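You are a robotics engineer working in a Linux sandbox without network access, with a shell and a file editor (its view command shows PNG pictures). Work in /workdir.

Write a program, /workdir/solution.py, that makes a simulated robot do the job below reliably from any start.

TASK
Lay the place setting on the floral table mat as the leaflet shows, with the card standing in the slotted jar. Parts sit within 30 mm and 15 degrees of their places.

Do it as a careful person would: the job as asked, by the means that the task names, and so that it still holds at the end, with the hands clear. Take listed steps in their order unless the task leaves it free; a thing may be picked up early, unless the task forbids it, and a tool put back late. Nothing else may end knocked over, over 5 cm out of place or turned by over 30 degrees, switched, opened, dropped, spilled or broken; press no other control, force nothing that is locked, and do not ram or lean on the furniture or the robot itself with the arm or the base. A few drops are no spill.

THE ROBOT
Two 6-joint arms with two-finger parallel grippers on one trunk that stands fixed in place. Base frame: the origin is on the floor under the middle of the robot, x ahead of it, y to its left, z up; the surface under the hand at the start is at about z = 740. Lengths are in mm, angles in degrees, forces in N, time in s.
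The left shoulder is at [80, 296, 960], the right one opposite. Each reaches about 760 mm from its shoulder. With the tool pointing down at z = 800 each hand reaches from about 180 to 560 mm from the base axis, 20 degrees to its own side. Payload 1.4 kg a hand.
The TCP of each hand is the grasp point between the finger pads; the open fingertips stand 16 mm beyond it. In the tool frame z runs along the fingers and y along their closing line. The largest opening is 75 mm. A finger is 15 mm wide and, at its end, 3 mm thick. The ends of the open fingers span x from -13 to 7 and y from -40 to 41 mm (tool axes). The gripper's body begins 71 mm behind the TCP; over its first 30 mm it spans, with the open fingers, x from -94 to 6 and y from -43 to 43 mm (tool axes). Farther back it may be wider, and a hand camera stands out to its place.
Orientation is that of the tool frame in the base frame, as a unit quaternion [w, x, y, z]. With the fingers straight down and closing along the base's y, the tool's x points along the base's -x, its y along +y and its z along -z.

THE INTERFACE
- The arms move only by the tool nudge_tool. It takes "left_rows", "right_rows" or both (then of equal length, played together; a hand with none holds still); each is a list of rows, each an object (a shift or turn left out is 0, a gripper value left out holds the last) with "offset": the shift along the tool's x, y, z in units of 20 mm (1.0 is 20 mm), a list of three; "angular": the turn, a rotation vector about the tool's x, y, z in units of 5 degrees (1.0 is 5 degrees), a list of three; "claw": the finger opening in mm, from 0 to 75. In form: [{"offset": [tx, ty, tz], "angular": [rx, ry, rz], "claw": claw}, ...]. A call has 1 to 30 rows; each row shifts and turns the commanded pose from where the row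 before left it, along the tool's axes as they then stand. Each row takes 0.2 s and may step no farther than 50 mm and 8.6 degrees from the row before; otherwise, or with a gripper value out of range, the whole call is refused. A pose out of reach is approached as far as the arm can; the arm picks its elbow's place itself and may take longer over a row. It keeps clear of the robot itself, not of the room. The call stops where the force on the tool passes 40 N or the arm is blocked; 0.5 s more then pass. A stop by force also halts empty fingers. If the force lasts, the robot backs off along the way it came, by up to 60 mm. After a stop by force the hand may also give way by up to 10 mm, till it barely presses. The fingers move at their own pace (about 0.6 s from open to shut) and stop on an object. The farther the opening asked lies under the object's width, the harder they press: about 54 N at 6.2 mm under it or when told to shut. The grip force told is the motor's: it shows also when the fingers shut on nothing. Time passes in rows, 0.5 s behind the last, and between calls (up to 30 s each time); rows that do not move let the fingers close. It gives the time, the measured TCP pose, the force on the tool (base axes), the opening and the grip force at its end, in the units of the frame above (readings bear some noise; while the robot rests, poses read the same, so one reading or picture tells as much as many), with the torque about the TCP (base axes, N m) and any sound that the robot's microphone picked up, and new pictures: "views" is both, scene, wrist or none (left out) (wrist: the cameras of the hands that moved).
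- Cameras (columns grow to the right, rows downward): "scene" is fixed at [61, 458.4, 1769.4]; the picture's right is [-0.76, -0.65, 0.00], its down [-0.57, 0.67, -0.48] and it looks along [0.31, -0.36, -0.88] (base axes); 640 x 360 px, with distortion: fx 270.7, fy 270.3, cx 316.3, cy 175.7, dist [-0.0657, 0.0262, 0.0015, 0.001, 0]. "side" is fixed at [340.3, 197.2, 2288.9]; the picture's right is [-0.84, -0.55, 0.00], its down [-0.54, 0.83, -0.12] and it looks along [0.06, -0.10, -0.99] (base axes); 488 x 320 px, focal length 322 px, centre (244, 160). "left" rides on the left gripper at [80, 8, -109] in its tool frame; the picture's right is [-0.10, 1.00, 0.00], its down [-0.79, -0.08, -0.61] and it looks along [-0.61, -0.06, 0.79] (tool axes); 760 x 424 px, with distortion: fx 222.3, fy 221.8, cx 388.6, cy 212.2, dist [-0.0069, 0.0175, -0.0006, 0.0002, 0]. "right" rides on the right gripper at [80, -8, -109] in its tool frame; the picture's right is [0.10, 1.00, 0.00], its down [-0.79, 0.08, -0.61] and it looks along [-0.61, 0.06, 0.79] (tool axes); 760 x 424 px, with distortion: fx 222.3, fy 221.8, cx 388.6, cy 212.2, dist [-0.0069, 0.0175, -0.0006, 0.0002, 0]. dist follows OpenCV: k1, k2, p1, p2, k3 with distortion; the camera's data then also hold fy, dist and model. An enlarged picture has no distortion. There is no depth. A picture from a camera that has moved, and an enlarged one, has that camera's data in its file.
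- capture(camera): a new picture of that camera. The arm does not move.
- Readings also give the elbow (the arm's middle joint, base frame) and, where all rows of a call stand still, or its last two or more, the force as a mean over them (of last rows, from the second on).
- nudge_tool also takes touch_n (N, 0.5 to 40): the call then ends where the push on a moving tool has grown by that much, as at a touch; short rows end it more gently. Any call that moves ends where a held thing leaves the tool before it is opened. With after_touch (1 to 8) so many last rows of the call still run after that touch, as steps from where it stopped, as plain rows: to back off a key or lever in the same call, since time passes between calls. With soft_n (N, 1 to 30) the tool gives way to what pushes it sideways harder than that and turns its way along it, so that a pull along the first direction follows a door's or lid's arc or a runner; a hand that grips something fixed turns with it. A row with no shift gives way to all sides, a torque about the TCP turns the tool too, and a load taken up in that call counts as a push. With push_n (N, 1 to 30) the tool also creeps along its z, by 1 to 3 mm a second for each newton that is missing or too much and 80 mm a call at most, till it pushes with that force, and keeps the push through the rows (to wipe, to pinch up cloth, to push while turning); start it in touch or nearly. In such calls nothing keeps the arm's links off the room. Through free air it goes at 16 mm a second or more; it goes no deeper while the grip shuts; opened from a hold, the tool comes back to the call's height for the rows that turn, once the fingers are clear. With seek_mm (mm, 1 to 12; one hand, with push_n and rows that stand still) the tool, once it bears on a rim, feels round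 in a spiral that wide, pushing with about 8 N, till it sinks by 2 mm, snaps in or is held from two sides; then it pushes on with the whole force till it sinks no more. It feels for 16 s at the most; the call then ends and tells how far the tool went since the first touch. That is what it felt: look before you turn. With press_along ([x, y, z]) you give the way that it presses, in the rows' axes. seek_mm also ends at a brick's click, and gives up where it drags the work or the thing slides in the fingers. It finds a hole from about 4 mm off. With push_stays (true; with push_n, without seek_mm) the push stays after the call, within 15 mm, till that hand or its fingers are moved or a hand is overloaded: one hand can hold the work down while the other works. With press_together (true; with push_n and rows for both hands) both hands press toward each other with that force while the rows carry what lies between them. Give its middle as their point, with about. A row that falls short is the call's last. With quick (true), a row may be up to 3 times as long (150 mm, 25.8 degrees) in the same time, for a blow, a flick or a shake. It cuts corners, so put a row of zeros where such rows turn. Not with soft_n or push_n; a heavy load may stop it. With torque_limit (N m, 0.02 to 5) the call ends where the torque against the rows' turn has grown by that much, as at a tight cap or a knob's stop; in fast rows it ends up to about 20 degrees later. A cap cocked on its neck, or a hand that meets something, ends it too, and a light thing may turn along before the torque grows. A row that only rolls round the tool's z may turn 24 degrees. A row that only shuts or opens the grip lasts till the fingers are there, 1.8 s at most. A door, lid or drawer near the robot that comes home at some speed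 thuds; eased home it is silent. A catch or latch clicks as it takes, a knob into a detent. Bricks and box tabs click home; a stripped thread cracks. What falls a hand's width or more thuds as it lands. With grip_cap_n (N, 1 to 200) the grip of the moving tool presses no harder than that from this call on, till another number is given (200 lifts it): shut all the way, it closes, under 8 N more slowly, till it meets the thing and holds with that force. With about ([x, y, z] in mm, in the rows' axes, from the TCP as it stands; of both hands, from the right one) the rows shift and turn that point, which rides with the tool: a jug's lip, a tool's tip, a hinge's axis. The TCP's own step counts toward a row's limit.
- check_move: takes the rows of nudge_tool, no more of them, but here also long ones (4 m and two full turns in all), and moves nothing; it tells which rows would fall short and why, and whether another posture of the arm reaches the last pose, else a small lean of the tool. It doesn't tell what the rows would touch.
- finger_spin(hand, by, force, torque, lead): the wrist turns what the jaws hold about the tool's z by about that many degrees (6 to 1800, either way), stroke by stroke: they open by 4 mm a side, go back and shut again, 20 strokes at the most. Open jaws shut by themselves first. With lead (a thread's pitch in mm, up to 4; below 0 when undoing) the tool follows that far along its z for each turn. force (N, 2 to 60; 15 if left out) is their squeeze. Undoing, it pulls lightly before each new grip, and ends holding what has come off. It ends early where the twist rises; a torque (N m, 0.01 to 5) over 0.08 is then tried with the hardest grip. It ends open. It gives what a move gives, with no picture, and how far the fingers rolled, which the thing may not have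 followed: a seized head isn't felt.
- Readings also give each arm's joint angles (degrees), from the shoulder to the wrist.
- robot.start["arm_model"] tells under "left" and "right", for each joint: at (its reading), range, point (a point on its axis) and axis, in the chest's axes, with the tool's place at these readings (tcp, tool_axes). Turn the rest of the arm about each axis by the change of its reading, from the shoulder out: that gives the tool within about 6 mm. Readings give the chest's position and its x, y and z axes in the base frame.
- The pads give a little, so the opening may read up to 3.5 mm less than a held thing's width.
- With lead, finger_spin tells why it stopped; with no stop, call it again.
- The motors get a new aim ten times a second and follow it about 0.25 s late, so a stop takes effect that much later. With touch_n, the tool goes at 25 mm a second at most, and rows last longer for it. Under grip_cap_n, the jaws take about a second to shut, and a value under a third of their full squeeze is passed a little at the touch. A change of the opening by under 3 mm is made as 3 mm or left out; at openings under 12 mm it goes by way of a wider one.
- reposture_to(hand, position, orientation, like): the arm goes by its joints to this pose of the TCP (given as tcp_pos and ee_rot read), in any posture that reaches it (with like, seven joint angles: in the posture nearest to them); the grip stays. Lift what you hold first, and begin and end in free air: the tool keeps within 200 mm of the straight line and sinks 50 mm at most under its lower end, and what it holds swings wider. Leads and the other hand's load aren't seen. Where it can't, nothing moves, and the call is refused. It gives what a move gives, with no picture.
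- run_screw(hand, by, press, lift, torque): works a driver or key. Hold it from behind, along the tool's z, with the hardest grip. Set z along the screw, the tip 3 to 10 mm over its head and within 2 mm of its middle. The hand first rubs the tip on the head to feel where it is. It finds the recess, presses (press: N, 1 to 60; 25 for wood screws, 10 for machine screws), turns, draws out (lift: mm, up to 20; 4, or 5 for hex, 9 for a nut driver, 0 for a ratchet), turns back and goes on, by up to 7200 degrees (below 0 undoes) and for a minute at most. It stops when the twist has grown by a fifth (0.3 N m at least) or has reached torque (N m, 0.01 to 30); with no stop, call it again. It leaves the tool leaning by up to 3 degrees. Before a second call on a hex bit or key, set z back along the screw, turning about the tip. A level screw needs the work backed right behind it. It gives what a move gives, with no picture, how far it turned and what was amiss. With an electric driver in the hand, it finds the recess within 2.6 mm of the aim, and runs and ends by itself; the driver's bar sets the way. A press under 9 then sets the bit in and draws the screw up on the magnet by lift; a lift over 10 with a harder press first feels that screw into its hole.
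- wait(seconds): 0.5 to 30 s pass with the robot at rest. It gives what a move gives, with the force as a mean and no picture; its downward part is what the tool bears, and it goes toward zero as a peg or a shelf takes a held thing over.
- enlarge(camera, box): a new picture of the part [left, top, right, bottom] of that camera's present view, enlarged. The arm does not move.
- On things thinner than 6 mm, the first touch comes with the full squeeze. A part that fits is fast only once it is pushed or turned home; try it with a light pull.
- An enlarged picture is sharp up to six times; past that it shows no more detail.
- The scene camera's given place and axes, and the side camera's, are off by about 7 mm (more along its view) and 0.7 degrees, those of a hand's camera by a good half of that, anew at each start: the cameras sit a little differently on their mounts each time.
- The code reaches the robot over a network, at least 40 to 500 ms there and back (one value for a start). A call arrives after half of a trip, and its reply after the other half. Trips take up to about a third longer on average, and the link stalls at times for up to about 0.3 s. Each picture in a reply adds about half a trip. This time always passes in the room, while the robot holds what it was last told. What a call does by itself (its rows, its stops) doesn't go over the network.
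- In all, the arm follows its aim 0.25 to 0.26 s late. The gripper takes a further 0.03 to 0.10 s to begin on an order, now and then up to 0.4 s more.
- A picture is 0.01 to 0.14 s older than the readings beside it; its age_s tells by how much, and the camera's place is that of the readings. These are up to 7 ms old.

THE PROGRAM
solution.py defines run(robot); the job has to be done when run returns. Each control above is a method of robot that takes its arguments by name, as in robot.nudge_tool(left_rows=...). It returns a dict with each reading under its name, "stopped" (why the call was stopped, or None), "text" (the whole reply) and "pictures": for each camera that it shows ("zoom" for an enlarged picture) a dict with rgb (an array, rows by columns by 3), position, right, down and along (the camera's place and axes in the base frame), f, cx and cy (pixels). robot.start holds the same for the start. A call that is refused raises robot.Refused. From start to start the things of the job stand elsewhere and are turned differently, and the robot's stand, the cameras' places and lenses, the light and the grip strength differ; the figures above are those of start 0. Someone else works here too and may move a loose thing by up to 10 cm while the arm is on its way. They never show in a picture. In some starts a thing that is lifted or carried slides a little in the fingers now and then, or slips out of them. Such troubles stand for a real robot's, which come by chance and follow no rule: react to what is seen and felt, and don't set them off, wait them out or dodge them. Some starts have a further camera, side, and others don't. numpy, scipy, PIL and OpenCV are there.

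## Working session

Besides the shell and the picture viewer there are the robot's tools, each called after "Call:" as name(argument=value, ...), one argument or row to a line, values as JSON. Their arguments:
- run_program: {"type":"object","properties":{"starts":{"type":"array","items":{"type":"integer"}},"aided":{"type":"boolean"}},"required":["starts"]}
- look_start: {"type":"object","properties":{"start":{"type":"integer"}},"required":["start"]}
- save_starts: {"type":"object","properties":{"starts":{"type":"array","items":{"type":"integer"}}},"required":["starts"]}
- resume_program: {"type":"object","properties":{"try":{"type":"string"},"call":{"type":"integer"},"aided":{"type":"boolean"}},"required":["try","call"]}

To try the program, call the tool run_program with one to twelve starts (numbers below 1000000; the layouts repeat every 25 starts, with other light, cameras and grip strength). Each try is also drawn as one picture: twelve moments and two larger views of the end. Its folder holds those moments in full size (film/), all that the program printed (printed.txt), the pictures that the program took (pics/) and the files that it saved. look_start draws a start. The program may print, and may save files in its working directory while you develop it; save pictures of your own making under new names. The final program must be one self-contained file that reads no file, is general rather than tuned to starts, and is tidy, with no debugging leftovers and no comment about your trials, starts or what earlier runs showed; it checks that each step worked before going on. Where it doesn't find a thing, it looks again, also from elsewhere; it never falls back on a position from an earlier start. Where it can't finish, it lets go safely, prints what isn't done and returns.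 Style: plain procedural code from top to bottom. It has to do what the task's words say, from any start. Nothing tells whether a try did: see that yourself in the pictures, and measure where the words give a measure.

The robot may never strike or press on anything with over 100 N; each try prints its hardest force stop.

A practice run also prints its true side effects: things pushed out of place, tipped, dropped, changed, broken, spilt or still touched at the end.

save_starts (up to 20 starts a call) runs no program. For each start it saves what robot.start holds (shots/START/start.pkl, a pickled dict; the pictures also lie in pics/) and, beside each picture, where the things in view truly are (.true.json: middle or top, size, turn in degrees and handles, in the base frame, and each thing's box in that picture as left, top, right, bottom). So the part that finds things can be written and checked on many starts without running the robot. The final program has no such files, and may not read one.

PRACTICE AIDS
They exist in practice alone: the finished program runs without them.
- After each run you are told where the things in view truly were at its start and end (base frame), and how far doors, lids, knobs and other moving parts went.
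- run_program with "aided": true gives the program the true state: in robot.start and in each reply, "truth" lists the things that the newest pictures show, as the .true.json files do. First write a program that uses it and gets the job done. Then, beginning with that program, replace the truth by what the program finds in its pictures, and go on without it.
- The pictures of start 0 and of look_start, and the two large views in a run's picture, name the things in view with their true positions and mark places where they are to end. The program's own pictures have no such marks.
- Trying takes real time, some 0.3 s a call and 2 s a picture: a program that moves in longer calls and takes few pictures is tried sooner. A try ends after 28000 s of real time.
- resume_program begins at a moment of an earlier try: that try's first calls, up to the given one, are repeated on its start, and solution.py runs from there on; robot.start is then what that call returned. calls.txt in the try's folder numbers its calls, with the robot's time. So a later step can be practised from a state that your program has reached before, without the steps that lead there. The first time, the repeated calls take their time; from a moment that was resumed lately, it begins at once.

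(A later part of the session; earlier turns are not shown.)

```bash
cd /workdir && grep -n -B7 -A4 -i 'force.*40\|stopped\|reposture' runs/030_start24/log.txt | cut -c1-220 | head -30; for s in 51 70 72 73 24; do echo "== $s"; grep -v '^#' runs/030_start$s/log.txt | grep -E 'FAILED|False w|NONE|make_room|set_aside|push_block|out_of|cpu|plan_move' | cut -c1-150; done
```

```text
167-search @123 spoon v2 0.79 seen1.0 [440 295 740  60] err[1 2 0] yaw0 next[0.34, 0.22] (6s)
168-plan_move @123 spoon       l c  14 last q[-21  38 127   2 -30  94]->[-72  74  49  39 -27 105] mis0 lean0 at[-17.   2.  18.] out0 (8s)
169-#124 t446 l n30 [413.7 263.9 855.6] miss [ 0.4 -0.4 60.2] q [-25.  19. 125.  25. -31.  90.] F [0.7, -0.7, 0.6] op 30.3 0.0   
170-#125 t448 l n6 [413.6 264.1 796. ] miss [ 0.3 -0.2  0.6] q [-25.  30. 128.  12. -31.  90.] F [-0.3, 0.0, 0.5] op 30.3 0.0   
171-#126 enlarge {'camera': 'left', 'box': [96, 0, 657, 313]}
172-glance @126 spoon 0.80 seen1.0 moved[ 2. -3.] [442 293 740  60] err[ 3 -1  0] yaw0 (0s)
173-#127 t450 l n1 [414.  262.4 794.7] miss [-1.3  0.7 -0.7] q [-25.  30. 128.  12. -31.  89.] F [-0.1, 0.6, 0.9] op 30.3 0.0   
174:#128 t452 l n6 [428.3 275.5 762. ] miss [-3.8 -3.6  4.5] q [-22.  38. 127.   4. -31.  93.] F [0.8, -0.3, -0.2] op 30.3 0.1  stopped in row 6 (left hand): the force on the tool passed its limit at 40 N (the readings a
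175:#129 reposture_to {'hand': 'left', 'position': [426.4, 282.59999999999997, 758.9999999999999], 'like': [22.3, 37.7, 0.0, 126.6, 4.4, 120.7, -92.8], 'orientation': [-0.07398664661531996, 0.7958563608891196, 0.53690309
176-#130 t454 l n1 [428.3 275.4 761.9] miss [ 0.  -0.1 -0.1] q [-22.  38. 127.   4. -31.  93.] F [0.1, 0.2, 0.1] op 30.3 0.1   
177-#131 t457 l n6 [413.7 260.9 793.9] miss [-1.5 -0.8 -1.6] q [-26.  31. 128.  13. -31.  89.] F [-0.2, 1.0, -1.2] op 30.3 0.1   
178-take @131 spoon False width 30.3 (0s)
179-#132 t460 l n11 [489.3 313.5 924.6] miss [ 0.1  1.4 -0.4] q [-18.  23. 120.  -1. -49.  75.] F [-0.8, 1.0, -2.0] op 30.3 0.0   
--
188-#139 enlarge {'camera': 'left', 'box': [95, 0, 656, 313]}
189-glance @139 spoon 0.80 seen1.0 moved[2. 0.] [442 293 740  60] err[ 3 -1  0] yaw0 (0s)
190-#140 t487 l n1 [416.7 261.1 796.1] miss [ 1.4 -0.7  0.7] q [-25.  30. 127.  13. -31.  89.] F [-3.3, 0.6, 1.8] op 30.3 0.1   
191-#141 t489 l n6 [431.8 276.6 761.7] miss [-0.4 -2.7  4.1] q [-22.  38. 126.   4. -31.  93.] F [-3.6, -1.3, 3.5] op 30.3 0.4   
192-#142 t491 l n4 [433.7 277.  760.6] miss [ 1.5 -2.3 11.1] q [-22.  39. 126.   3. -32.  94.] F [-2.3, -1.9, 6.2] op 20.4 0.9   
193-#143 t492 l n1 [435.8 277.8 760.1] miss [ 3.6 -1.5 10.6] q [-22.  39. 126.   2. -32.  94.] F [-2.1, -0.3, 5.1] op 11.7 58.4 {'grip_cap_n': 200}  
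194-take @143 spoon True width 11.7 (0s)
195:#144 t496 l n30 [429.9 278.1 877.1] miss [ 83.8 508.3  89.6] q [-22.  18. 122.  28. -31.  94.] F [0.1, 0.2, -2.0] op 0.0 41.0  stopped in row 14 (left hand): the held thing left the tool; the commanded pose is now th
196:#145 reposture_to {'hand': 'left', 'position': [430.4227359665021, 286.1316705520373, 875.6808865552554], 'like': [21.6, 17.7, 0.0, 121.9, 28.2, 120.8, -94.1], 'orientation': [-0.07279092995398521, 0.7957974136429238
197-carry @145 FAILED (0s)
198-#146 t498 l n1 [430.8 278.3 877.4] miss [0.8 0.1 0.2] q [-22.  18. 122.  28. -31.  94.] F [0.4, -0.7, -0.5] op 30.0 0.0   
199-#147 t501 l n7 [412.1 261.1 914.2] miss [-0.9  0.5 -0.8] q [-26.  12. 119.  39. -31.  90.] F [1.5, 1.0, -0.7] op 30.0 0.0   
200-#148 t505 l n12 [488.  279.2 894.2] miss [ 0.2  0.2 -1.2] q [-17.  21. 115.  12. -29.  55.] F [-0.3, -0.3, 0.0] op 30.0 0.0   
== 51
plan_move @38 big plate   r c   4 last q[ 48  65  92 -40 -38  76]->[ -4  47 138 -35 -62  38] mis0 lean0 at[  -0. -124.   15.] out0 (1s)
plan_move @63 small plate l c   4 last q[-63  82  46 -14  24 -79]->[-17  49 113 -12  57 -33] mis0 lean0 at[ 0. 94. 14.] out0 (2s)
plan_move @86 bowl        r c   2 last q[-15  37 101  28  -6  67]->[ 22  27 115  27  -9  55] mis0 lean0 at[-61. -11.  58.] out0 (7s)
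plan_move @106 spoon       l c  28 last q[ -4  57  80  30 -32  95]->[-73  73  49  38 -28 109] mis0 lean0 at[-17.   2.  18.] out0 (7s)
plan_move @134 fork NONE (0s)
push_block @150 left goal [722. 262. -21.] dir [ 0.5  0.  -0.9] (4s)
make_room @150 fork True (9s)
plan_move @154 fork        l c  55 via [445. 301.  60.] q[-17  77  40  21 -22 -49]->[-27  26 140  -8 -42 -86] mis0 lean0 at[-94.   4.  19.] out0 (13s)
plan_move @173 fork        l c   2 last q[  4  43 100  37  -1 -57]->[-27  39 105  35  -1 -27] mis0 lean0 at[-10.   0.  16.] out0 (16s)
plan_move @199 glass       r c  11 last q[-19  70  50   5 -24 -14]->[ -3  40 104   0 -49 -43] mis0 lean0 at[ 0.  0. 78.] out0 (2s)
plan_move @222 jar         l c   4 last q[-8 59 66 34  0  2]->[-22  55  71  35 -11 -30] mis0 lean0 at[ 0.  0. 25.] out0 (1s)
push_block @256 left goal [689. 178. -22.] dir [ 0.6  0.2 -0.8] (4s)
plan_move @256 card        l c  94 last q[-5 73 48  8 39 37]->[-9 50 81 30 58 70] mis37 lean7 at[  0. -16.  46.] out0 (10s)
make_room @256 card False (0s)
come_to @288 FAILED (0s)
push_block @288 left goal [687. 173. -21.] dir [ 0.6  0.  -0.8] (0s)
push_block @300 left goal [688. 176. -21.] dir [ 0.6  0.  -0.8] (0s)
out_of_place @319 [] (11s)
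cpu 231.962917005
== 70
plan_move @83 fork        l c   3 last q[ -8  52  81  48   0 -35]->[-16  53  78  49   1  13] mis0 lean0 at[-10.   0.  16.] out0 (14s)
set_aside @99 fork True (22s)
plan_move @104 big plate   r c  14 last q[ 63  82  54 -31 -14  75]->[ 14  54 114 -29 -65  29] mis0 lean0 at[  42. -116.   15.] out34 (1s)
plan_move @126 small plate l c   9 last q[-53  60  95 -32  42 -64]->[ -1  40 135 -16  60 -20] mis0 lean0 at[32. 88. 14.] out38 (2s)
plan_move @149 bowl        r c   2 last q[-3 50 78 35 -6 66]->[ 37  36  99  33 -13  37] mis0 lean0 at[-58. -21.  58.] out0 (6s)
plan_move @173 spoon       l c  56 via [396. 502.  90.] q[ 15  70  45  51 -35 -66]->[  5  36 118  22 -42 -83] mis0 lean0 at[-92.   0.  17.] out0 (53s)
plan_move @188 spoon       l c   7 last q[ 36  41 104  29   5 -54]->[-54  61  63  49   6 -55] mis0 lean0 at[-10.   2.  18.] out0 (15s)
plan_move @209 fork        l c  23 via [446. 502. 120.] q[-16  53  78  49   1  13]->[20 52 82 47  0 80] mis0 lean0 at[-10.   0.  16.] out0 (27s)
plan_move @228 fork        l c   4 last q[ 32  51  85  45   0 -88]->[-13  28 126  27   1 -14] mis0 lean0 at[-10.   0.  16.] out0 (6s)
plan_move @253 glass       r c   2 last q[-13  53  66  60   2 -85]->[ 29  50  70  59   1 -82] mis0 lean0 at[ 0.  0. 78.] out0 (20s)
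set_down @267 FAILED (0s)
plan_move @276 glass       r c   2 last q[-27  50  70  58   2  92]->[18 48 73 58  1 87] mis0 lean0 at[ 0.  0. 78.] out0 (17s)
plan_move @296 jar         l c   1 last q[ 13  54  76  51   0 -93]->[ -5  49  84  48   0 -85] mis0 lean0 at[ 0.  0. 25.] out0 (2s)
plan_move @320 card        l c  65 last q[  2  67  46  45 -21 -56]->[ -18   50   71   71  -28 -112] mis14 lean7 at[ -0. -16.  46.] out0 (15s)
out_of_place @356 [] (9s)
cpu 388.284588845
== 72
plan_move @56 big plate   r c   4 last q[ 53  70  78 -34 -44  75]->[ -6  47 124  -4 -68  14] mis0 lean0 at[  21. -122.   15.] out13 (1s)
plan_move @77 small plate l c   4 last q[-62  73  65 -28  26 -82]->[-18  49 114 -18  58 -39] mis0 lean0 at[ 0. 94. 14.] out0 (2s)
plan_move @101 bowl        r c   2 last q[-18  40  96  26  -7  67]->[ 21  27 114  25 -13  46] mis0 lean0 at[-61. -11.  58.] out0 (8s)
plan_move @123 spoon       l c  38 via [349. 147.   0.] q[ 5 61 59 55  0 95]->[-27  33 116  26   1 -30] mis0 lean0 at[-10.   0.  16.] out0 (19s)
plan_move @138 spoon       r c   7 last q[54 68 48 53 -6 57]->[  7  32 119  26  -9  10] mis0 lean0 at[-10.  -2.  18.] out0 (7s)
plan_move @164 fork NONE (77s)
push_block @179 left goal [657. 278. -35.] dir [ 0.7  0.2 -0.7] (4s)
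make_room @179 fork True (9s)
plan_move @184 fork        l c  77 via [449. 397.  90.] q[  3  75  48   5  -1 -39]->[  -5   30  133   -8  -44 -101] mis0 lean0 at[-47.   6.  20.] out0
take @192 fork False width 30.0 (0s)
plan_move @197 fork        l c  79 via [449. 397.  90.] q[  3  73  50   3   0 -38]->[  -5   30  133   -8  -44 -101] mis0 lean0 at[-47.   6.  20.] out0
take @205 fork False width 30.0 (0s)
plan_move @210 fork NONE (12s)
push_block @228 left goal [653. 222. -27.] dir [ 0.7 -0.  -0.7] (5s)
make_room @228 fork True (16s)
plan_move @233 fork        l c  72 via [449. 247. -30.] q[  0  73  46  16  -1 -47]->[ 16  28 132   7  39  32] mis0 lean0 at[-91.   6.  20.] out0 (12s)
take @240 fork False width 30.1 (0s)
plan_move @245 fork        l c  72 via [449. 247. -30.] q[  0  72  48  15  -2 -47]->[ 16  28 132   7  39  32] mis0 lean0 at[-91.   6.  20.] out0 (14s)
take @252 fork False width 30.1 (0s)
plan_move @257 fork        l c  73 via [399. 297.  60.] q[ -6  75  43  19 -21 -42]->[-33  23 141   5 -42 -98] mis0 lean0 at[-93.   2.  18.] out0 (11s)
plan_move @276 fork        l c   2 last q[  5  34 116  25   1 -60]->[-28  37 108  30   1 -32] mis0 lean0 at[-10.   0.  16.] out0 (20s)
plan_move @299 glass       r c   8 last q[-24  60  57  22 -15 -16]->[  2  37  96  20 -33 -47] mis0 lean0 at[ 0.  0. 78.] out0 (5s)
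plan_move @322 jar         l c   2 last q[ -3  66  52  57   1 -96]->[-16  63  56  56   1 -90] mis0 lean0 at[ 0.  0. 25.] out0 (2s)
push_block @358 left goal [703. 292. -28.] dir [ 0.3  0.3 -0.9] (4s)
plan_move @358 card        l c 164 last q[ 7 66 63  7 54 65]->[-11  51  79  28  60  67] mis52 lean21 at[  0. -32.  46.] out0 (13s)
make_room @358 card False (0s)
come_to @390 FAILED (0s)
push_block @390 left goal [703. 310. -23.] dir [ 0.7 -0.  -0.7] (0s)
push_block @404 left goal [702. 309. -23.] dir [ 0.7  0.  -0.7] (1s)
out_of_place @428 [] (17s)
cpu 572.938034995
== 73
plan_move @40 big plate   r c  37 last q[ 53  58 113 -60 -23  76]->[-10  52 111  17 -66  -6] mis0 lean0 at[  -0. -124.   15.] out13 (7s)
plan_move @62 small plate r c   7 last q[-76  49 111  49 -59 -40]->[ -3  54  98  33 -60 -12] mis0 lean0 at[-72. -60.  14.] out0 (2s)
plan_move @80 bowl        r c   3 last q[-24  48  82  35  -5  64]->[ 14  27 115  29 -12  33] mis0 lean0 at[-62.   0.  58.] out0 (6s)
plan_move @102 spoon       r c   9 last q[44 69 46 53  8 67]->[  0  26 129  16  -7  -2] mis0 lean0 at[-12.  -2.  19.] out0 (6s)
plan_move @127 fork        l c  56 via [396. 353. -90.] q[  4  67  64  -4 -13  14]->[  -9   52   94   60  -48 -101] mis0 lean0 at[ 6.  4. 18.] out0 (1
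plan_move @143 fork        l c   9 last q[  6  32 120  26   1  98]->[-35  39 105  34   1 -34] mis0 lean0 at[-34.   0.  16.] out0 (9s)
plan_move @164 glass       r c  12 last q[-22  73  54 -15 -19 -11]->[-12  41 109 -10 -62 -50] mis0 lean0 at[ 0.  0. 78.] out0 (1s)
plan_move @183 jar         l c   3 last q[  5  55  76  51  10 -62]->[-18  66  53  57  11 -97] mis0 lean0 at[ 0.  0. 25.] out0 (2s)
plan_move @202 card        l c 114 last q[-2 71 54 -1 38 43]->[-11  52  78  29  59  71] mis50 lean14 at[-0. 16. 46.] out0 (10s)
make_room @202 card False (0s)
come_to @232 FAILED (0s)
push_block @232 left goal [723. 183. -11.] dir [ 0.6 -0.  -0.8] (0s)
push_block @244 left goal [723. 185.  -7.] dir [ 0.7 -0.  -0.7] (0s)
out_of_place @266 [] (11s)
cpu 212.020728379
== 24
plan_move @37 big plate   r c  12 last q[ 49  66  85 -35 -48  72]->[ -6  48 123  -1 -68  13] mis0 lean0 at[  21. -122.   15.] out10 (1s)
plan_move @59 small plate r c   4 last q[-78  50 110  52 -59 -34]->[  1  50 108  19 -62   6] mis0 lean0 at[-81. -47.  14.] out0 (3s)
plan_move @77 bowl        r c   2 last q[-23  38 100  26  -6  70]->[ 22  24 119  22 -11  57] mis0 lean0 at[-62.   0.  58.] out0 (9s)
plan_move @98 spoon       l c  43 via [444. 298.  60.] q[ 7 70 52 21  0 -4]->[-18  35 119  16 -42 -79] mis0 lean0 at[-44.   0.  17.] out0 (13s)
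come_to @100 FAILED (0s)
plan_move @108 spoon       l c  49 via [444. 298.  60.] q[ 2 67 60 12 -3 -7]->[-26  35 118  24 -42 -90] mis0 lean0 at[-92.   0.  17.] out0 (12s)
plan_move @123 spoon       l c  14 last q[-21  38 127   2 -30  94]->[-72  74  49  39 -27 105] mis0 lean0 at[-17.   2.  18.] out0 (8s)
take @131 spoon False width 30.3 (0s)
plan_move @135 spoon       l c  14 last q[-22  39 127   3 -31  94]->[-72  74  49  39 -27 105] mis0 lean0 at[-17.   2.  18.] out0 (8s)
carry @145 FAILED (0s)
plan_move @151 spoon       l c  15 last q[-22  37 131  -2 -29  99]->[-72  74  49  39 -27 105] mis0 lean0 at[-17.   2.  18.] out0 (8s)
plan_move @173 fork        l c   4 last q[-21  59  66  46  -4 -24]->[-28  33 115  24  -5 -33] mis0 lean0 at[-12.   0.  18.] out0 (18s)
plan_move @196 glass       r c   8 last q[-29  65  48  27 -12 -13]->[  2  38  94  23 -33 -48] mis0 lean0 at[ 0.  0. 78.] out0 (3s)
plan_move @221 jar         l c   3 last q[  0  52  84  47   9 -90]->[-12  66  53  62   9 -98] mis0 lean0 at[ 0.  0. 25.] out0 (2s)
plan_move @239 card        l c  62 last q[ 1 70 47 29 31 50]->[-7 53 69 52 44 74] mis18 lean14 at[-0. 32. 46.] out0 (10s)
out_of_place @281 [] (12s)
cpu 272.089332005
```

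```bash
cd /workdir; ls; wc -l src/*.py; cat build.sh; cat src/10_base.py src/20_room.py
```

```text
build.sh
old_calib
pics
runs
shots
solution.py
src
src_bak1
start0
tools
view
  221 src/10_base.py
  137 src/20_room.py
  202 src/30_motion.py
  216 src/40_camera.py
   69 src/45_look.py
  255 src/50_see.py
  114 src/55_find.py
  317 src/60_plan.py
  160 src/70_handle.py
   87 src/80_clear.py
   23 src/85_start.py
   73 src/90_task.py
 1874 total
#!/bin/bash
# build.sh [dev main]: join the sources into solution.py, optionally with the development harness
cd /workdir
cat src/*.py > solution.py
if [ -n "$1" ]; then
python3 - >> solution.py <<'PY'
import glob, json, os
c = {}
for f in sorted(glob.glob('runs/*/calib.json'), key=os.path.getmtime): c.update(json.load(open(f)))
print("CACHE =", c)
PY
cat tools/devhook.py "$@" >> solution.py; fi
python3 -c "import ast;ast.parse(open('solution.py').read())"
"""Lay the place setting on the floral mat in the order and at the places that the leaflet shows.

Lengths are in mm and angles in degrees. Poses are 4 x 4 matrices in the base frame, alone or stacked.
A thing's frame has its origin at the middle of its underside, with z up and x along its heading.
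"""
from types import SimpleNamespace

import cv2
import numpy as np
from numpy.linalg import inv, norm
from scipy.ndimage import map_coordinates
from scipy.optimize import least_squares, minimize
from scipy.spatial.transform import Rotation

HANDS = ("left", "right")
TABLE = 740.0
MAT_TOP = TABLE + 5
MAT_HALF = np.array([175.0, 230.0])
MAT_LINE = np.array([166.6, 221.0])

# The leaflet's steps: place of each part on the mat (away from the diner, to the left, up).
PLACES = {
    "big plate": (-20, 0, 0),
    "small plate": (-20, 0, 4),
    "bowl": (-20, 0, 8),
    "spoon": (-50, -180, 0),
    "fork": (-48, 180, 0),
    "glass": (120, -170, 0),
    "jar": (120, 170, 0),
    "card": (120, 170, 30),
}
PLATES = ("big plate", "small plate")
CUTLERY = ("spoon", "fork")
MASS = {"big plate": 0.62, "small plate": 0.35, "bowl": 0.25, "fork": 0.03, "spoon": 0.03, "glass": 0.2, "jar": 0.08,
        "card": 0.0}

S = SimpleNamespace()


class Unfinished(Exception):
    """A step could not be done."""


# ---------------------------------------------------------------- poses

def turn(axis, degrees):
    angle = np.radians(np.asarray(degrees, float))
    pose = np.zeros(angle.shape + (4, 4))
    i, j = (axis + 1) % 3, (axis + 2) % 3
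    pose[..., axis, axis] = pose[..., 3, 3] = 1
    pose[..., i, i] = pose[..., j, j] = np.cos(angle)
    pose[..., j, i], pose[..., i, j] = np.sin(angle), -np.sin(angle)
    return pose


def shift(x, y, z):
    offset = np.stack(np.broadcast_arrays(x, y, z), -1)
    pose = np.tile(np.eye(4), offset.shape[:-1] + (1, 1))
    pose[..., :3, 3] = offset
    return pose


def standing(x, y, z, yaw=0.0):
    return shift(x, y, z) @ turn(2, yaw)


def from_vector(vector):
    """The pose of a shift followed by a rotation vector."""
    pose = shift(*vector[:3])
    pose[:3, :3] = Rotation.from_rotvec(vector[3:6], degrees=True).as_matrix()
    return pose


def to_vector(pose):
    return np.r_[pose[:3, 3], Rotation.from_matrix(pose[:3, :3]).as_rotvec(degrees=True)]


def apply(pose, points):
    return np.asarray(points, float) @ np.swapaxes(pose[..., :3, :3], -1, -2) + pose[..., None, :3, 3]


def yaw_of(pose):
    return np.degrees(np.arctan2(pose[1, 0], pose[0, 0]))


def wrap(angle, period=360):
    return (angle + period / 2) % period - period / 2


def apart(a, b):
    """The level distance between two poses."""
    return norm(a[..., :2, 3] - b[..., :2, 3], axis=-1)


def grid(*axes):
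    return np.stack(np.meshgrid(*axes, indexing="ij"), -1).reshape(-1, len(axes)).astype(float)


def ring(radius, z=0.0, count=36):
    angle = np.linspace(0, 2 * np.pi, count, endpoint=False)
    return np.c_[radius * np.cos(angle), radius * np.sin(angle), np.full(count, z)]


def between(a, b, step):
    """Poses on the straight way from a to b, at most step mm and step / 5 degrees apart."""
    rotation = to_vector(inv(a) @ b)[3:]
    count = int(np.ceil(max(norm(b[:3, 3] - a[:3, 3]) / step, 5 * norm(rotation) / step, 1)))
    return np.array([shift(*(t * (b - a)[:3, 3])) @ a @ from_vector(np.r_[0, 0, 0, t * rotation])
                     for t in np.linspace(0, 1, count + 1)[1:]])


# ---------------------------------------------------------------- arm model

SIDE = {"left": 1, "right": -1}
LINKS = ((2, (20, 0, 0)), (1, (0, 0, 264)), (1, (-60, 0, 245)), (1, (0, 0, 74)), (0, (0, 0, 0)), (2, (44, 0, 166.3)))
JOINT_LOW = np.array([-125, -45, 27, -85, -85, -115])
JOINT_HIGH = np.array([125, 112, 152, 85, 85, 115])
ARM_WEIGHTS = ((1, 1.2, (0, 0, -132)), (2, 1.0, (30, 0, -122)), (3, 0.8, (0, 0, -18)), (5, 0.8, (-35, 0, -100)))
SERVO_GIVE = np.degrees(1 / np.array([80, 80, 80, 10, 10, 10]))
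SERVO_FRICTION = np.array([0.12, 0.38, 0.15, 0.25, 0.2, 0.18])

# What the motors do not tell: joint offsets, pose of the arm's foot, pose of the camera on the hand, sag.
ERROR_MEAN = np.r_[np.zeros(10), -1.1, np.zeros(7), 0.04, 0.04, 0.2, 0.6]
ERROR_SPREAD = np.r_[0.6, 0.6, 0.6, 3, 2.5, 3, 3, 4, 3, 0.3, 0.4, 0.2, 3, 3, 4, 0.3, 0.3, 0.1, 0.02, 0.04, 0.2, 0.4]
BACKLASH = np.array([0, 0.01, 0.01, 0.15, 0.08, 0.08])
# The other joints make up for an offset of the wrist's pitch, as if the foot stood so far forward per degree.
FOOT_PER_PITCH = 4.15


def foot(hand, error=None):
    pose = shift(60, 300 * SIDE[hand], 960)
    return pose if error is None else pose @ shift(FOOT_PER_PITCH * error[3], 0, 0) @ from_vector(error[6:12])


def chain(joints):
    """The frame at the end of each link, from the arm's foot."""
    frames = [np.eye(4)]
    for index, (axis, length) in enumerate(LINKS):
        frames.append(frames[-1] @ turn(axis, joints[..., index]) @ shift(*length))
    return frames[1:]


def solve_joints(tool):
    """Joint angles for a tool pose given from the arm's foot. Out of reach the elbow comes out straight."""
    wrist = tool[..., :3, 3] - 44 * tool[..., :3, 0] - 166.3 * tool[..., :3, 2]
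    swing = np.degrees(np.arctan2(wrist[..., 1], wrist[..., 0]))
    local = turn(2, -swing) @ tool
    pitch = np.arctan2(local[..., 0, 2], local[..., 2, 2]) % (2 * np.pi)
    out = np.hypot(wrist[..., 0], wrist[..., 1]) - 20 - 74 * np.sin(pitch)
    up = wrist[..., 2] - 74 * np.cos(pitch)
    upper, fore = 264, np.hypot(60, 245)
    bend = np.arccos(np.clip((out ** 2 + up ** 2 - upper ** 2 - fore ** 2) / (2 * upper * fore), -1, 1))
    shoulder = np.arctan2(out, up) - np.arctan2(fore * np.sin(bend), upper + fore * np.cos(bend))
    elbow = bend + np.arctan2(60, 245)
    lean = -np.arcsin(np.clip(local[..., 1, 2], -1, 1))
    roll = np.arctan2(local[..., 1, 0], local[..., 1, 1])
    return np.degrees(np.stack([np.radians(swing), shoulder, elbow, pitch - shoulder - elbow, lean, roll], -1))


def weight_torque(frames, weights):
    """The torque on each joint from weights, each given as the link that bears it, its mass and its centre."""
    torque = np.zeros(frames[-1].shape[:-2] + (6,))
    for link, mass, centre in weights:
        for index in range(1, link + 1):
            lever = (frames[link] @ np.r_[centre, 1])[..., :3] - frames[index - 1][..., :3, 3]
            axis = frames[index][..., :3, LINKS[index][0]]
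            torque[..., index] += 9.81e-3 * mass * (axis[..., 1] * lever[..., 0] - axis[..., 0] * lever[..., 1])
    return torque


def load_weights(hand):
    if S.load is None or S.load.hand != hand:
        return ()
    return ((5, MASS[S.load.name], S.load.pose[:3, 3]),)


def joint_error(hand, joints, error):
    """True minus read joint angles: offset, sag under the weight of arm and load, and play."""
    torque = weight_torque(chain(joints), ARM_WEIGHTS + load_weights(hand))
    return error[:6] + np.r_[0, error[18:22], 0.2] * torque + BACKLASH * np.tanh(torque / 0.05)


def shortfall(joints, error):
    """A nearly straight arm reaches less far than the shift of its foot would give: this as a change of the joints."""
    swing, shoulder, elbow = np.moveaxis(np.radians(joints[..., :3]), -1, 0)
    half = np.maximum(elbow - np.arctan2(60, 245), 0.1) / 2
    along = FOOT_PER_PITCH * error[3] * np.cos(swing) * np.sin(shoulder + half) / 516
    reach = np.cos(half - along * np.sin(half) / (np.sin(half) ** 2 + 0.005)) - along
    return np.degrees(np.arccos(np.minimum(reach, 1)) - half)[..., None] * (0, -1, 2, -1, 0, 0)


def true_frames(hand, joints, error):
    return [foot(hand, error) @ frame for frame in chain(joints + joint_error(hand, joints, error) + shortfall(joints, error))]


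def true_tool(hand, joints, error=None):
    """Where the tool really is at these read joint angles."""
    error = S.error[hand] if error is None else error
    return true_frames(hand, joints, error)[-1]


def true_camera(hand, joints, error=None):
    error = S.error[hand] if error is None else error
    return true_tool(hand, joints, error) @ from_vector(error[12:18]) @ S.mount[hand]


def joints_for(hand, tool):
    """The read joint angles at which the tool really has this pose."""
    error = S.error[hand]
    true = solve_joints(inv(foot(hand, error)) @ tool)
    joints = nominal = true - joint_error(hand, true, error)
    for _ in range(8):
        joints = nominal - shortfall(joints, error)
    return joints


def joint_margin(hand, joints):
    low = JOINT_LOW + (0, 0, 1.4 * abs(S.error[hand][3]), 0, 0, 0)
    return np.minimum(joints - low, JOINT_HIGH - joints).min(-1)


# ---------------------------------------------------------------- shapes and clearance

PLATFORM_FRONT = 165.0
# Round things: a profile of (radius, height) and its half thickness.
PROFILES = {
    "big plate": (((0, 2), (88, 2), (133, 18)), 2),
    "small plate": (((0, 2), (68, 2), (103, 18)), 2),
    "big riser": (((0, 15), (52, 15)), 15),
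    "small riser": (((0, 15), (42, 15)), 15),
    "bowl": (((0, 3), (26, 3), (47, 24), (58, 46), (64, 65)), 2.5),
    "glass": (((0, 2), (29, 2), (29, 50), (29, 98)), 2),
    "jar": (((0, 20), (0, 22)), 23),
}
# Other things: boxes from their low to their high corner.
BOXES = {
    "fork": (((-97, -6.5, 0), (30, 6.5, 13)), ((30, -13, 0), (98, 13, 10))),
    "spoon": (((-96, -6.5, 0), (32, 6.5, 13)), ((32, -20, 0), (97, 20, 12))),
    "card": (((-1, -40, 0), (1, 40, 55)),),
    "block": (((-20, -50, 0), (20, 50, 20)),),
    "rest": (((-50, -85, 0), (50, 85, 8)), ((-50, -85, 0), (50, -60, 18)), ((-50, 60, 0), (50, 85, 18))),
    "mat": (((-175, -230, -5), (175, 230, 0)),),
    "table": (((-220, -625, -40), (480, 625, 0)),),
    "trunk": (((-110, -436, 798), (PLATFORM_FRONT, 436, 862)), ((-110, -100, 0), (110, 100, 800))),
    "walls": (((-900, 640, -900), (900, 999, 900)), ((495, -999, -900), (999, 999, 900))),
    "unseen": (((-400, -700, 0), (500, 700, 110)), ((205, -320, 0), (500, 320, 280))),
    "leaflet": (((0, -210, 0), (300, 210, 265)),),
}
SUPPORTS = ("table", "mat")
# What a part may stand on or in, and how far above that thing's underside.
STANDS = {"big plate": {"big riser": 30}, "small plate": {"small riser": 30, "big plate": 4}, "bowl": {"small plate": 4},
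          "card": {"block": 7, "jar": 30}}
STACKS = ((*PLATES, "bowl", "big riser", "small riser"), ("jar", "card", "block"))
LEAFLET_LEAN = 27.0
FAR = 40.0


def bounds(name):
    """The low and the high corner of a thing, in its own frame."""
    if name in PROFILES:
        (radius, height), thickness = PROFILES[name][0][-1], PROFILES[name][1]
        return np.array([-radius - thickness, -radius - thickness, 0]), np.array([radius, radius, height]) + thickness
    return np.min(BOXES[name], axis=(0, 1)), np.max(BOXES[name], axis=(0, 1))


def distance_to(name, local):
    """Distance to a thing from points in its own frame; negative inside it and under a rim."""
    if name in PROFILES:
        profile, thickness = PROFILES[name]
        radius, height = np.hypot(local[..., 0], local[..., 1]), local[..., 2]
        nearest = np.inf
        for (r0, z0), (r1, z1) in zip(profile, profile[1:] + ((profile[-1][0], thickness - 0.1),)):
            t = np.clip(((radius - r0) * (r1 - r0) + (height - z0) * (z1 - z0)) / ((r1 - r0) ** 2 + (z1 - z0) ** 2), 0, 1)
            nearest = np.minimum(nearest, np.hypot(radius - r0 - t * (r1 - r0), height - z0 - t * (z1 - z0)))
        under = (radius < profile[-1][0]) & (height > 0) & (height < np.interp(radius, *zip(*profile)))
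        return np.where(under, -nearest, nearest) - thickness
    beyond = [np.maximum(np.array(low) - local, local - np.array(high)) for low, high in BOXES[name]]
    if name == "leaflet":
        beyond[0][..., 0] = -local @ turn(1, LEAFLET_LEAN)[:3, 0]
    return np.min([norm(np.maximum(b, 0), axis=-1) + np.minimum(b.max(-1), 0) for b in beyond], axis=0)


def surface_points(name):
    """Points that outline a thing, in its own frame."""
    if name == "jar":
        return np.vstack([ring(15, 0, 8), ring(23, 21, 12), ring(15, 43, 8)])
    if name in PROFILES:
        profile, thickness = PROFILES[name]
        return np.vstack([ring(r + thickness, max(z - thickness, 0), 8 + int(r / 4)) for r, z in profile[1:]])
    return np.vstack([grid(*[np.linspace(a, b, 2 + int((b - a) / 25)) for a, b in zip(low, high)])
                      for low, high in BOXES[name]])


def finger_points(opening, side):
    outline = np.array([(7, 16), (-4, 16), (7, 6), (-12, 6), (7, -5), (-21, -5), (7, -17), (-29, -17), (7, -30),
                        (-40, -30), (7, -43), (-25, -43), (-58, -43), (7, -57), (-25, -57), (-60, -57), (-94, -52)])
    inner = np.full(len(outline), opening / 2)
    return np.vstack([np.c_[outline[:, 0], side * y, outline[:, 1]] for y in (inner, inner + 3 + 0.3 * (16 - outline[:, 1]))])


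def fingertips(opening):
    points = np.vstack([finger_points(opening, side) for side in (-1, 1)])
    return points[points[:, 2] == points[:, 2].max()]


def hand_balls(opening):
    """The hand as balls (x, y, z, radius) in the tool frame; away from the fingertips they include a margin."""
    fingers = np.vstack([finger_points(opening, side) for side in (-1, 1)])
    rail = grid((-91, -60, -28, 3), (-42, -14, 14, 42), (-68, -84))
    rest = [(-44, 0, -110, 34), (-44, 0, -140, 34), (-44, 0, -170, 36), (-82, 0, -98, 16),
            (10, 0, -124, 14), (35, 0, -124, 14), (60, 0, -124, 14), (86, 0, -116, 18)]
    return np.vstack([np.c_[fingers, np.clip(-fingers[:, 2] / 30, 0, 2)], np.c_[rail, np.full(len(rail), 5)], rest])


def arm_balls(hand, joints, opening):
    """Centres and radii of balls round the hand, what it holds, the wrist and the forearm."""
    frames = true_frames(hand, joints, S.error[hand])
    balls = hand_balls(opening)
    if S.load and S.load.hand == hand:
        points = apply(S.load.pose, surface_points(S.load.name))
        balls = np.vstack([balls, np.c_[points, np.zeros(len(points))]])
    elbow, wrist = frames[1][..., None, :3, 3], frames[2][..., None, :3, 3]
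    forearm = elbow + np.array([0, 0.3, 0.55, 0.8, 1])[:, None] * (wrist - elbow)
    centres = [apply(frames[5], balls[:, :3]), apply(frames[3], [(-58, 0, 0), (35, 0, -35)]), forearm]
    return np.concatenate(centres, -2), np.r_[balls[:, 3], 50, 34, 55, 50, 45, 45, 48]


def room_distance(points, names, radii=0.0):
    """Distance from balls to the named things, up to FAR."""
    radii = np.broadcast_to(radii, points.shape[:-1])
    nearest = np.full(points.shape[:-1], FAR)
    for name in names:
        low, high = bounds(name)
        local = (points - S.things[name][:3, 3]) @ S.things[name][:3, :3]
        near = (np.abs(local - (low + high) / 2) - (high - low) / 2).max(-1) < FAR + radii
        nearest[near] = np.minimum(nearest[near], distance_to(name, local[near]) - radii[near])
    return nearest


def all_but(*names):
    return [name for name in S.things if name not in names]


def ground(point):
    """The height of the mat or the table under a point."""
    return MAT_TOP if (np.abs(apply(inv(S.things["mat"]), [point])[0, :2]) < MAT_HALF).all() else TABLE


def clearance(hand, joints, opening, names):
    """How far the arm stays from the named things and from the other arm."""
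    centres, radii = arm_balls(hand, joints, opening)
    other = HANDS[hand == "left"]
    others, sizes = arm_balls(other, parked(other), 0)
    big, large = radii > 20, sizes > 20
    gaps = norm(centres[..., big, None, :] - others[large], axis=-1) - radii[big, None] - sizes[large]
    return np.minimum(room_distance(centres, names, radii).min(-1), gaps.min((-1, -2), initial=np.inf) - 40)
```

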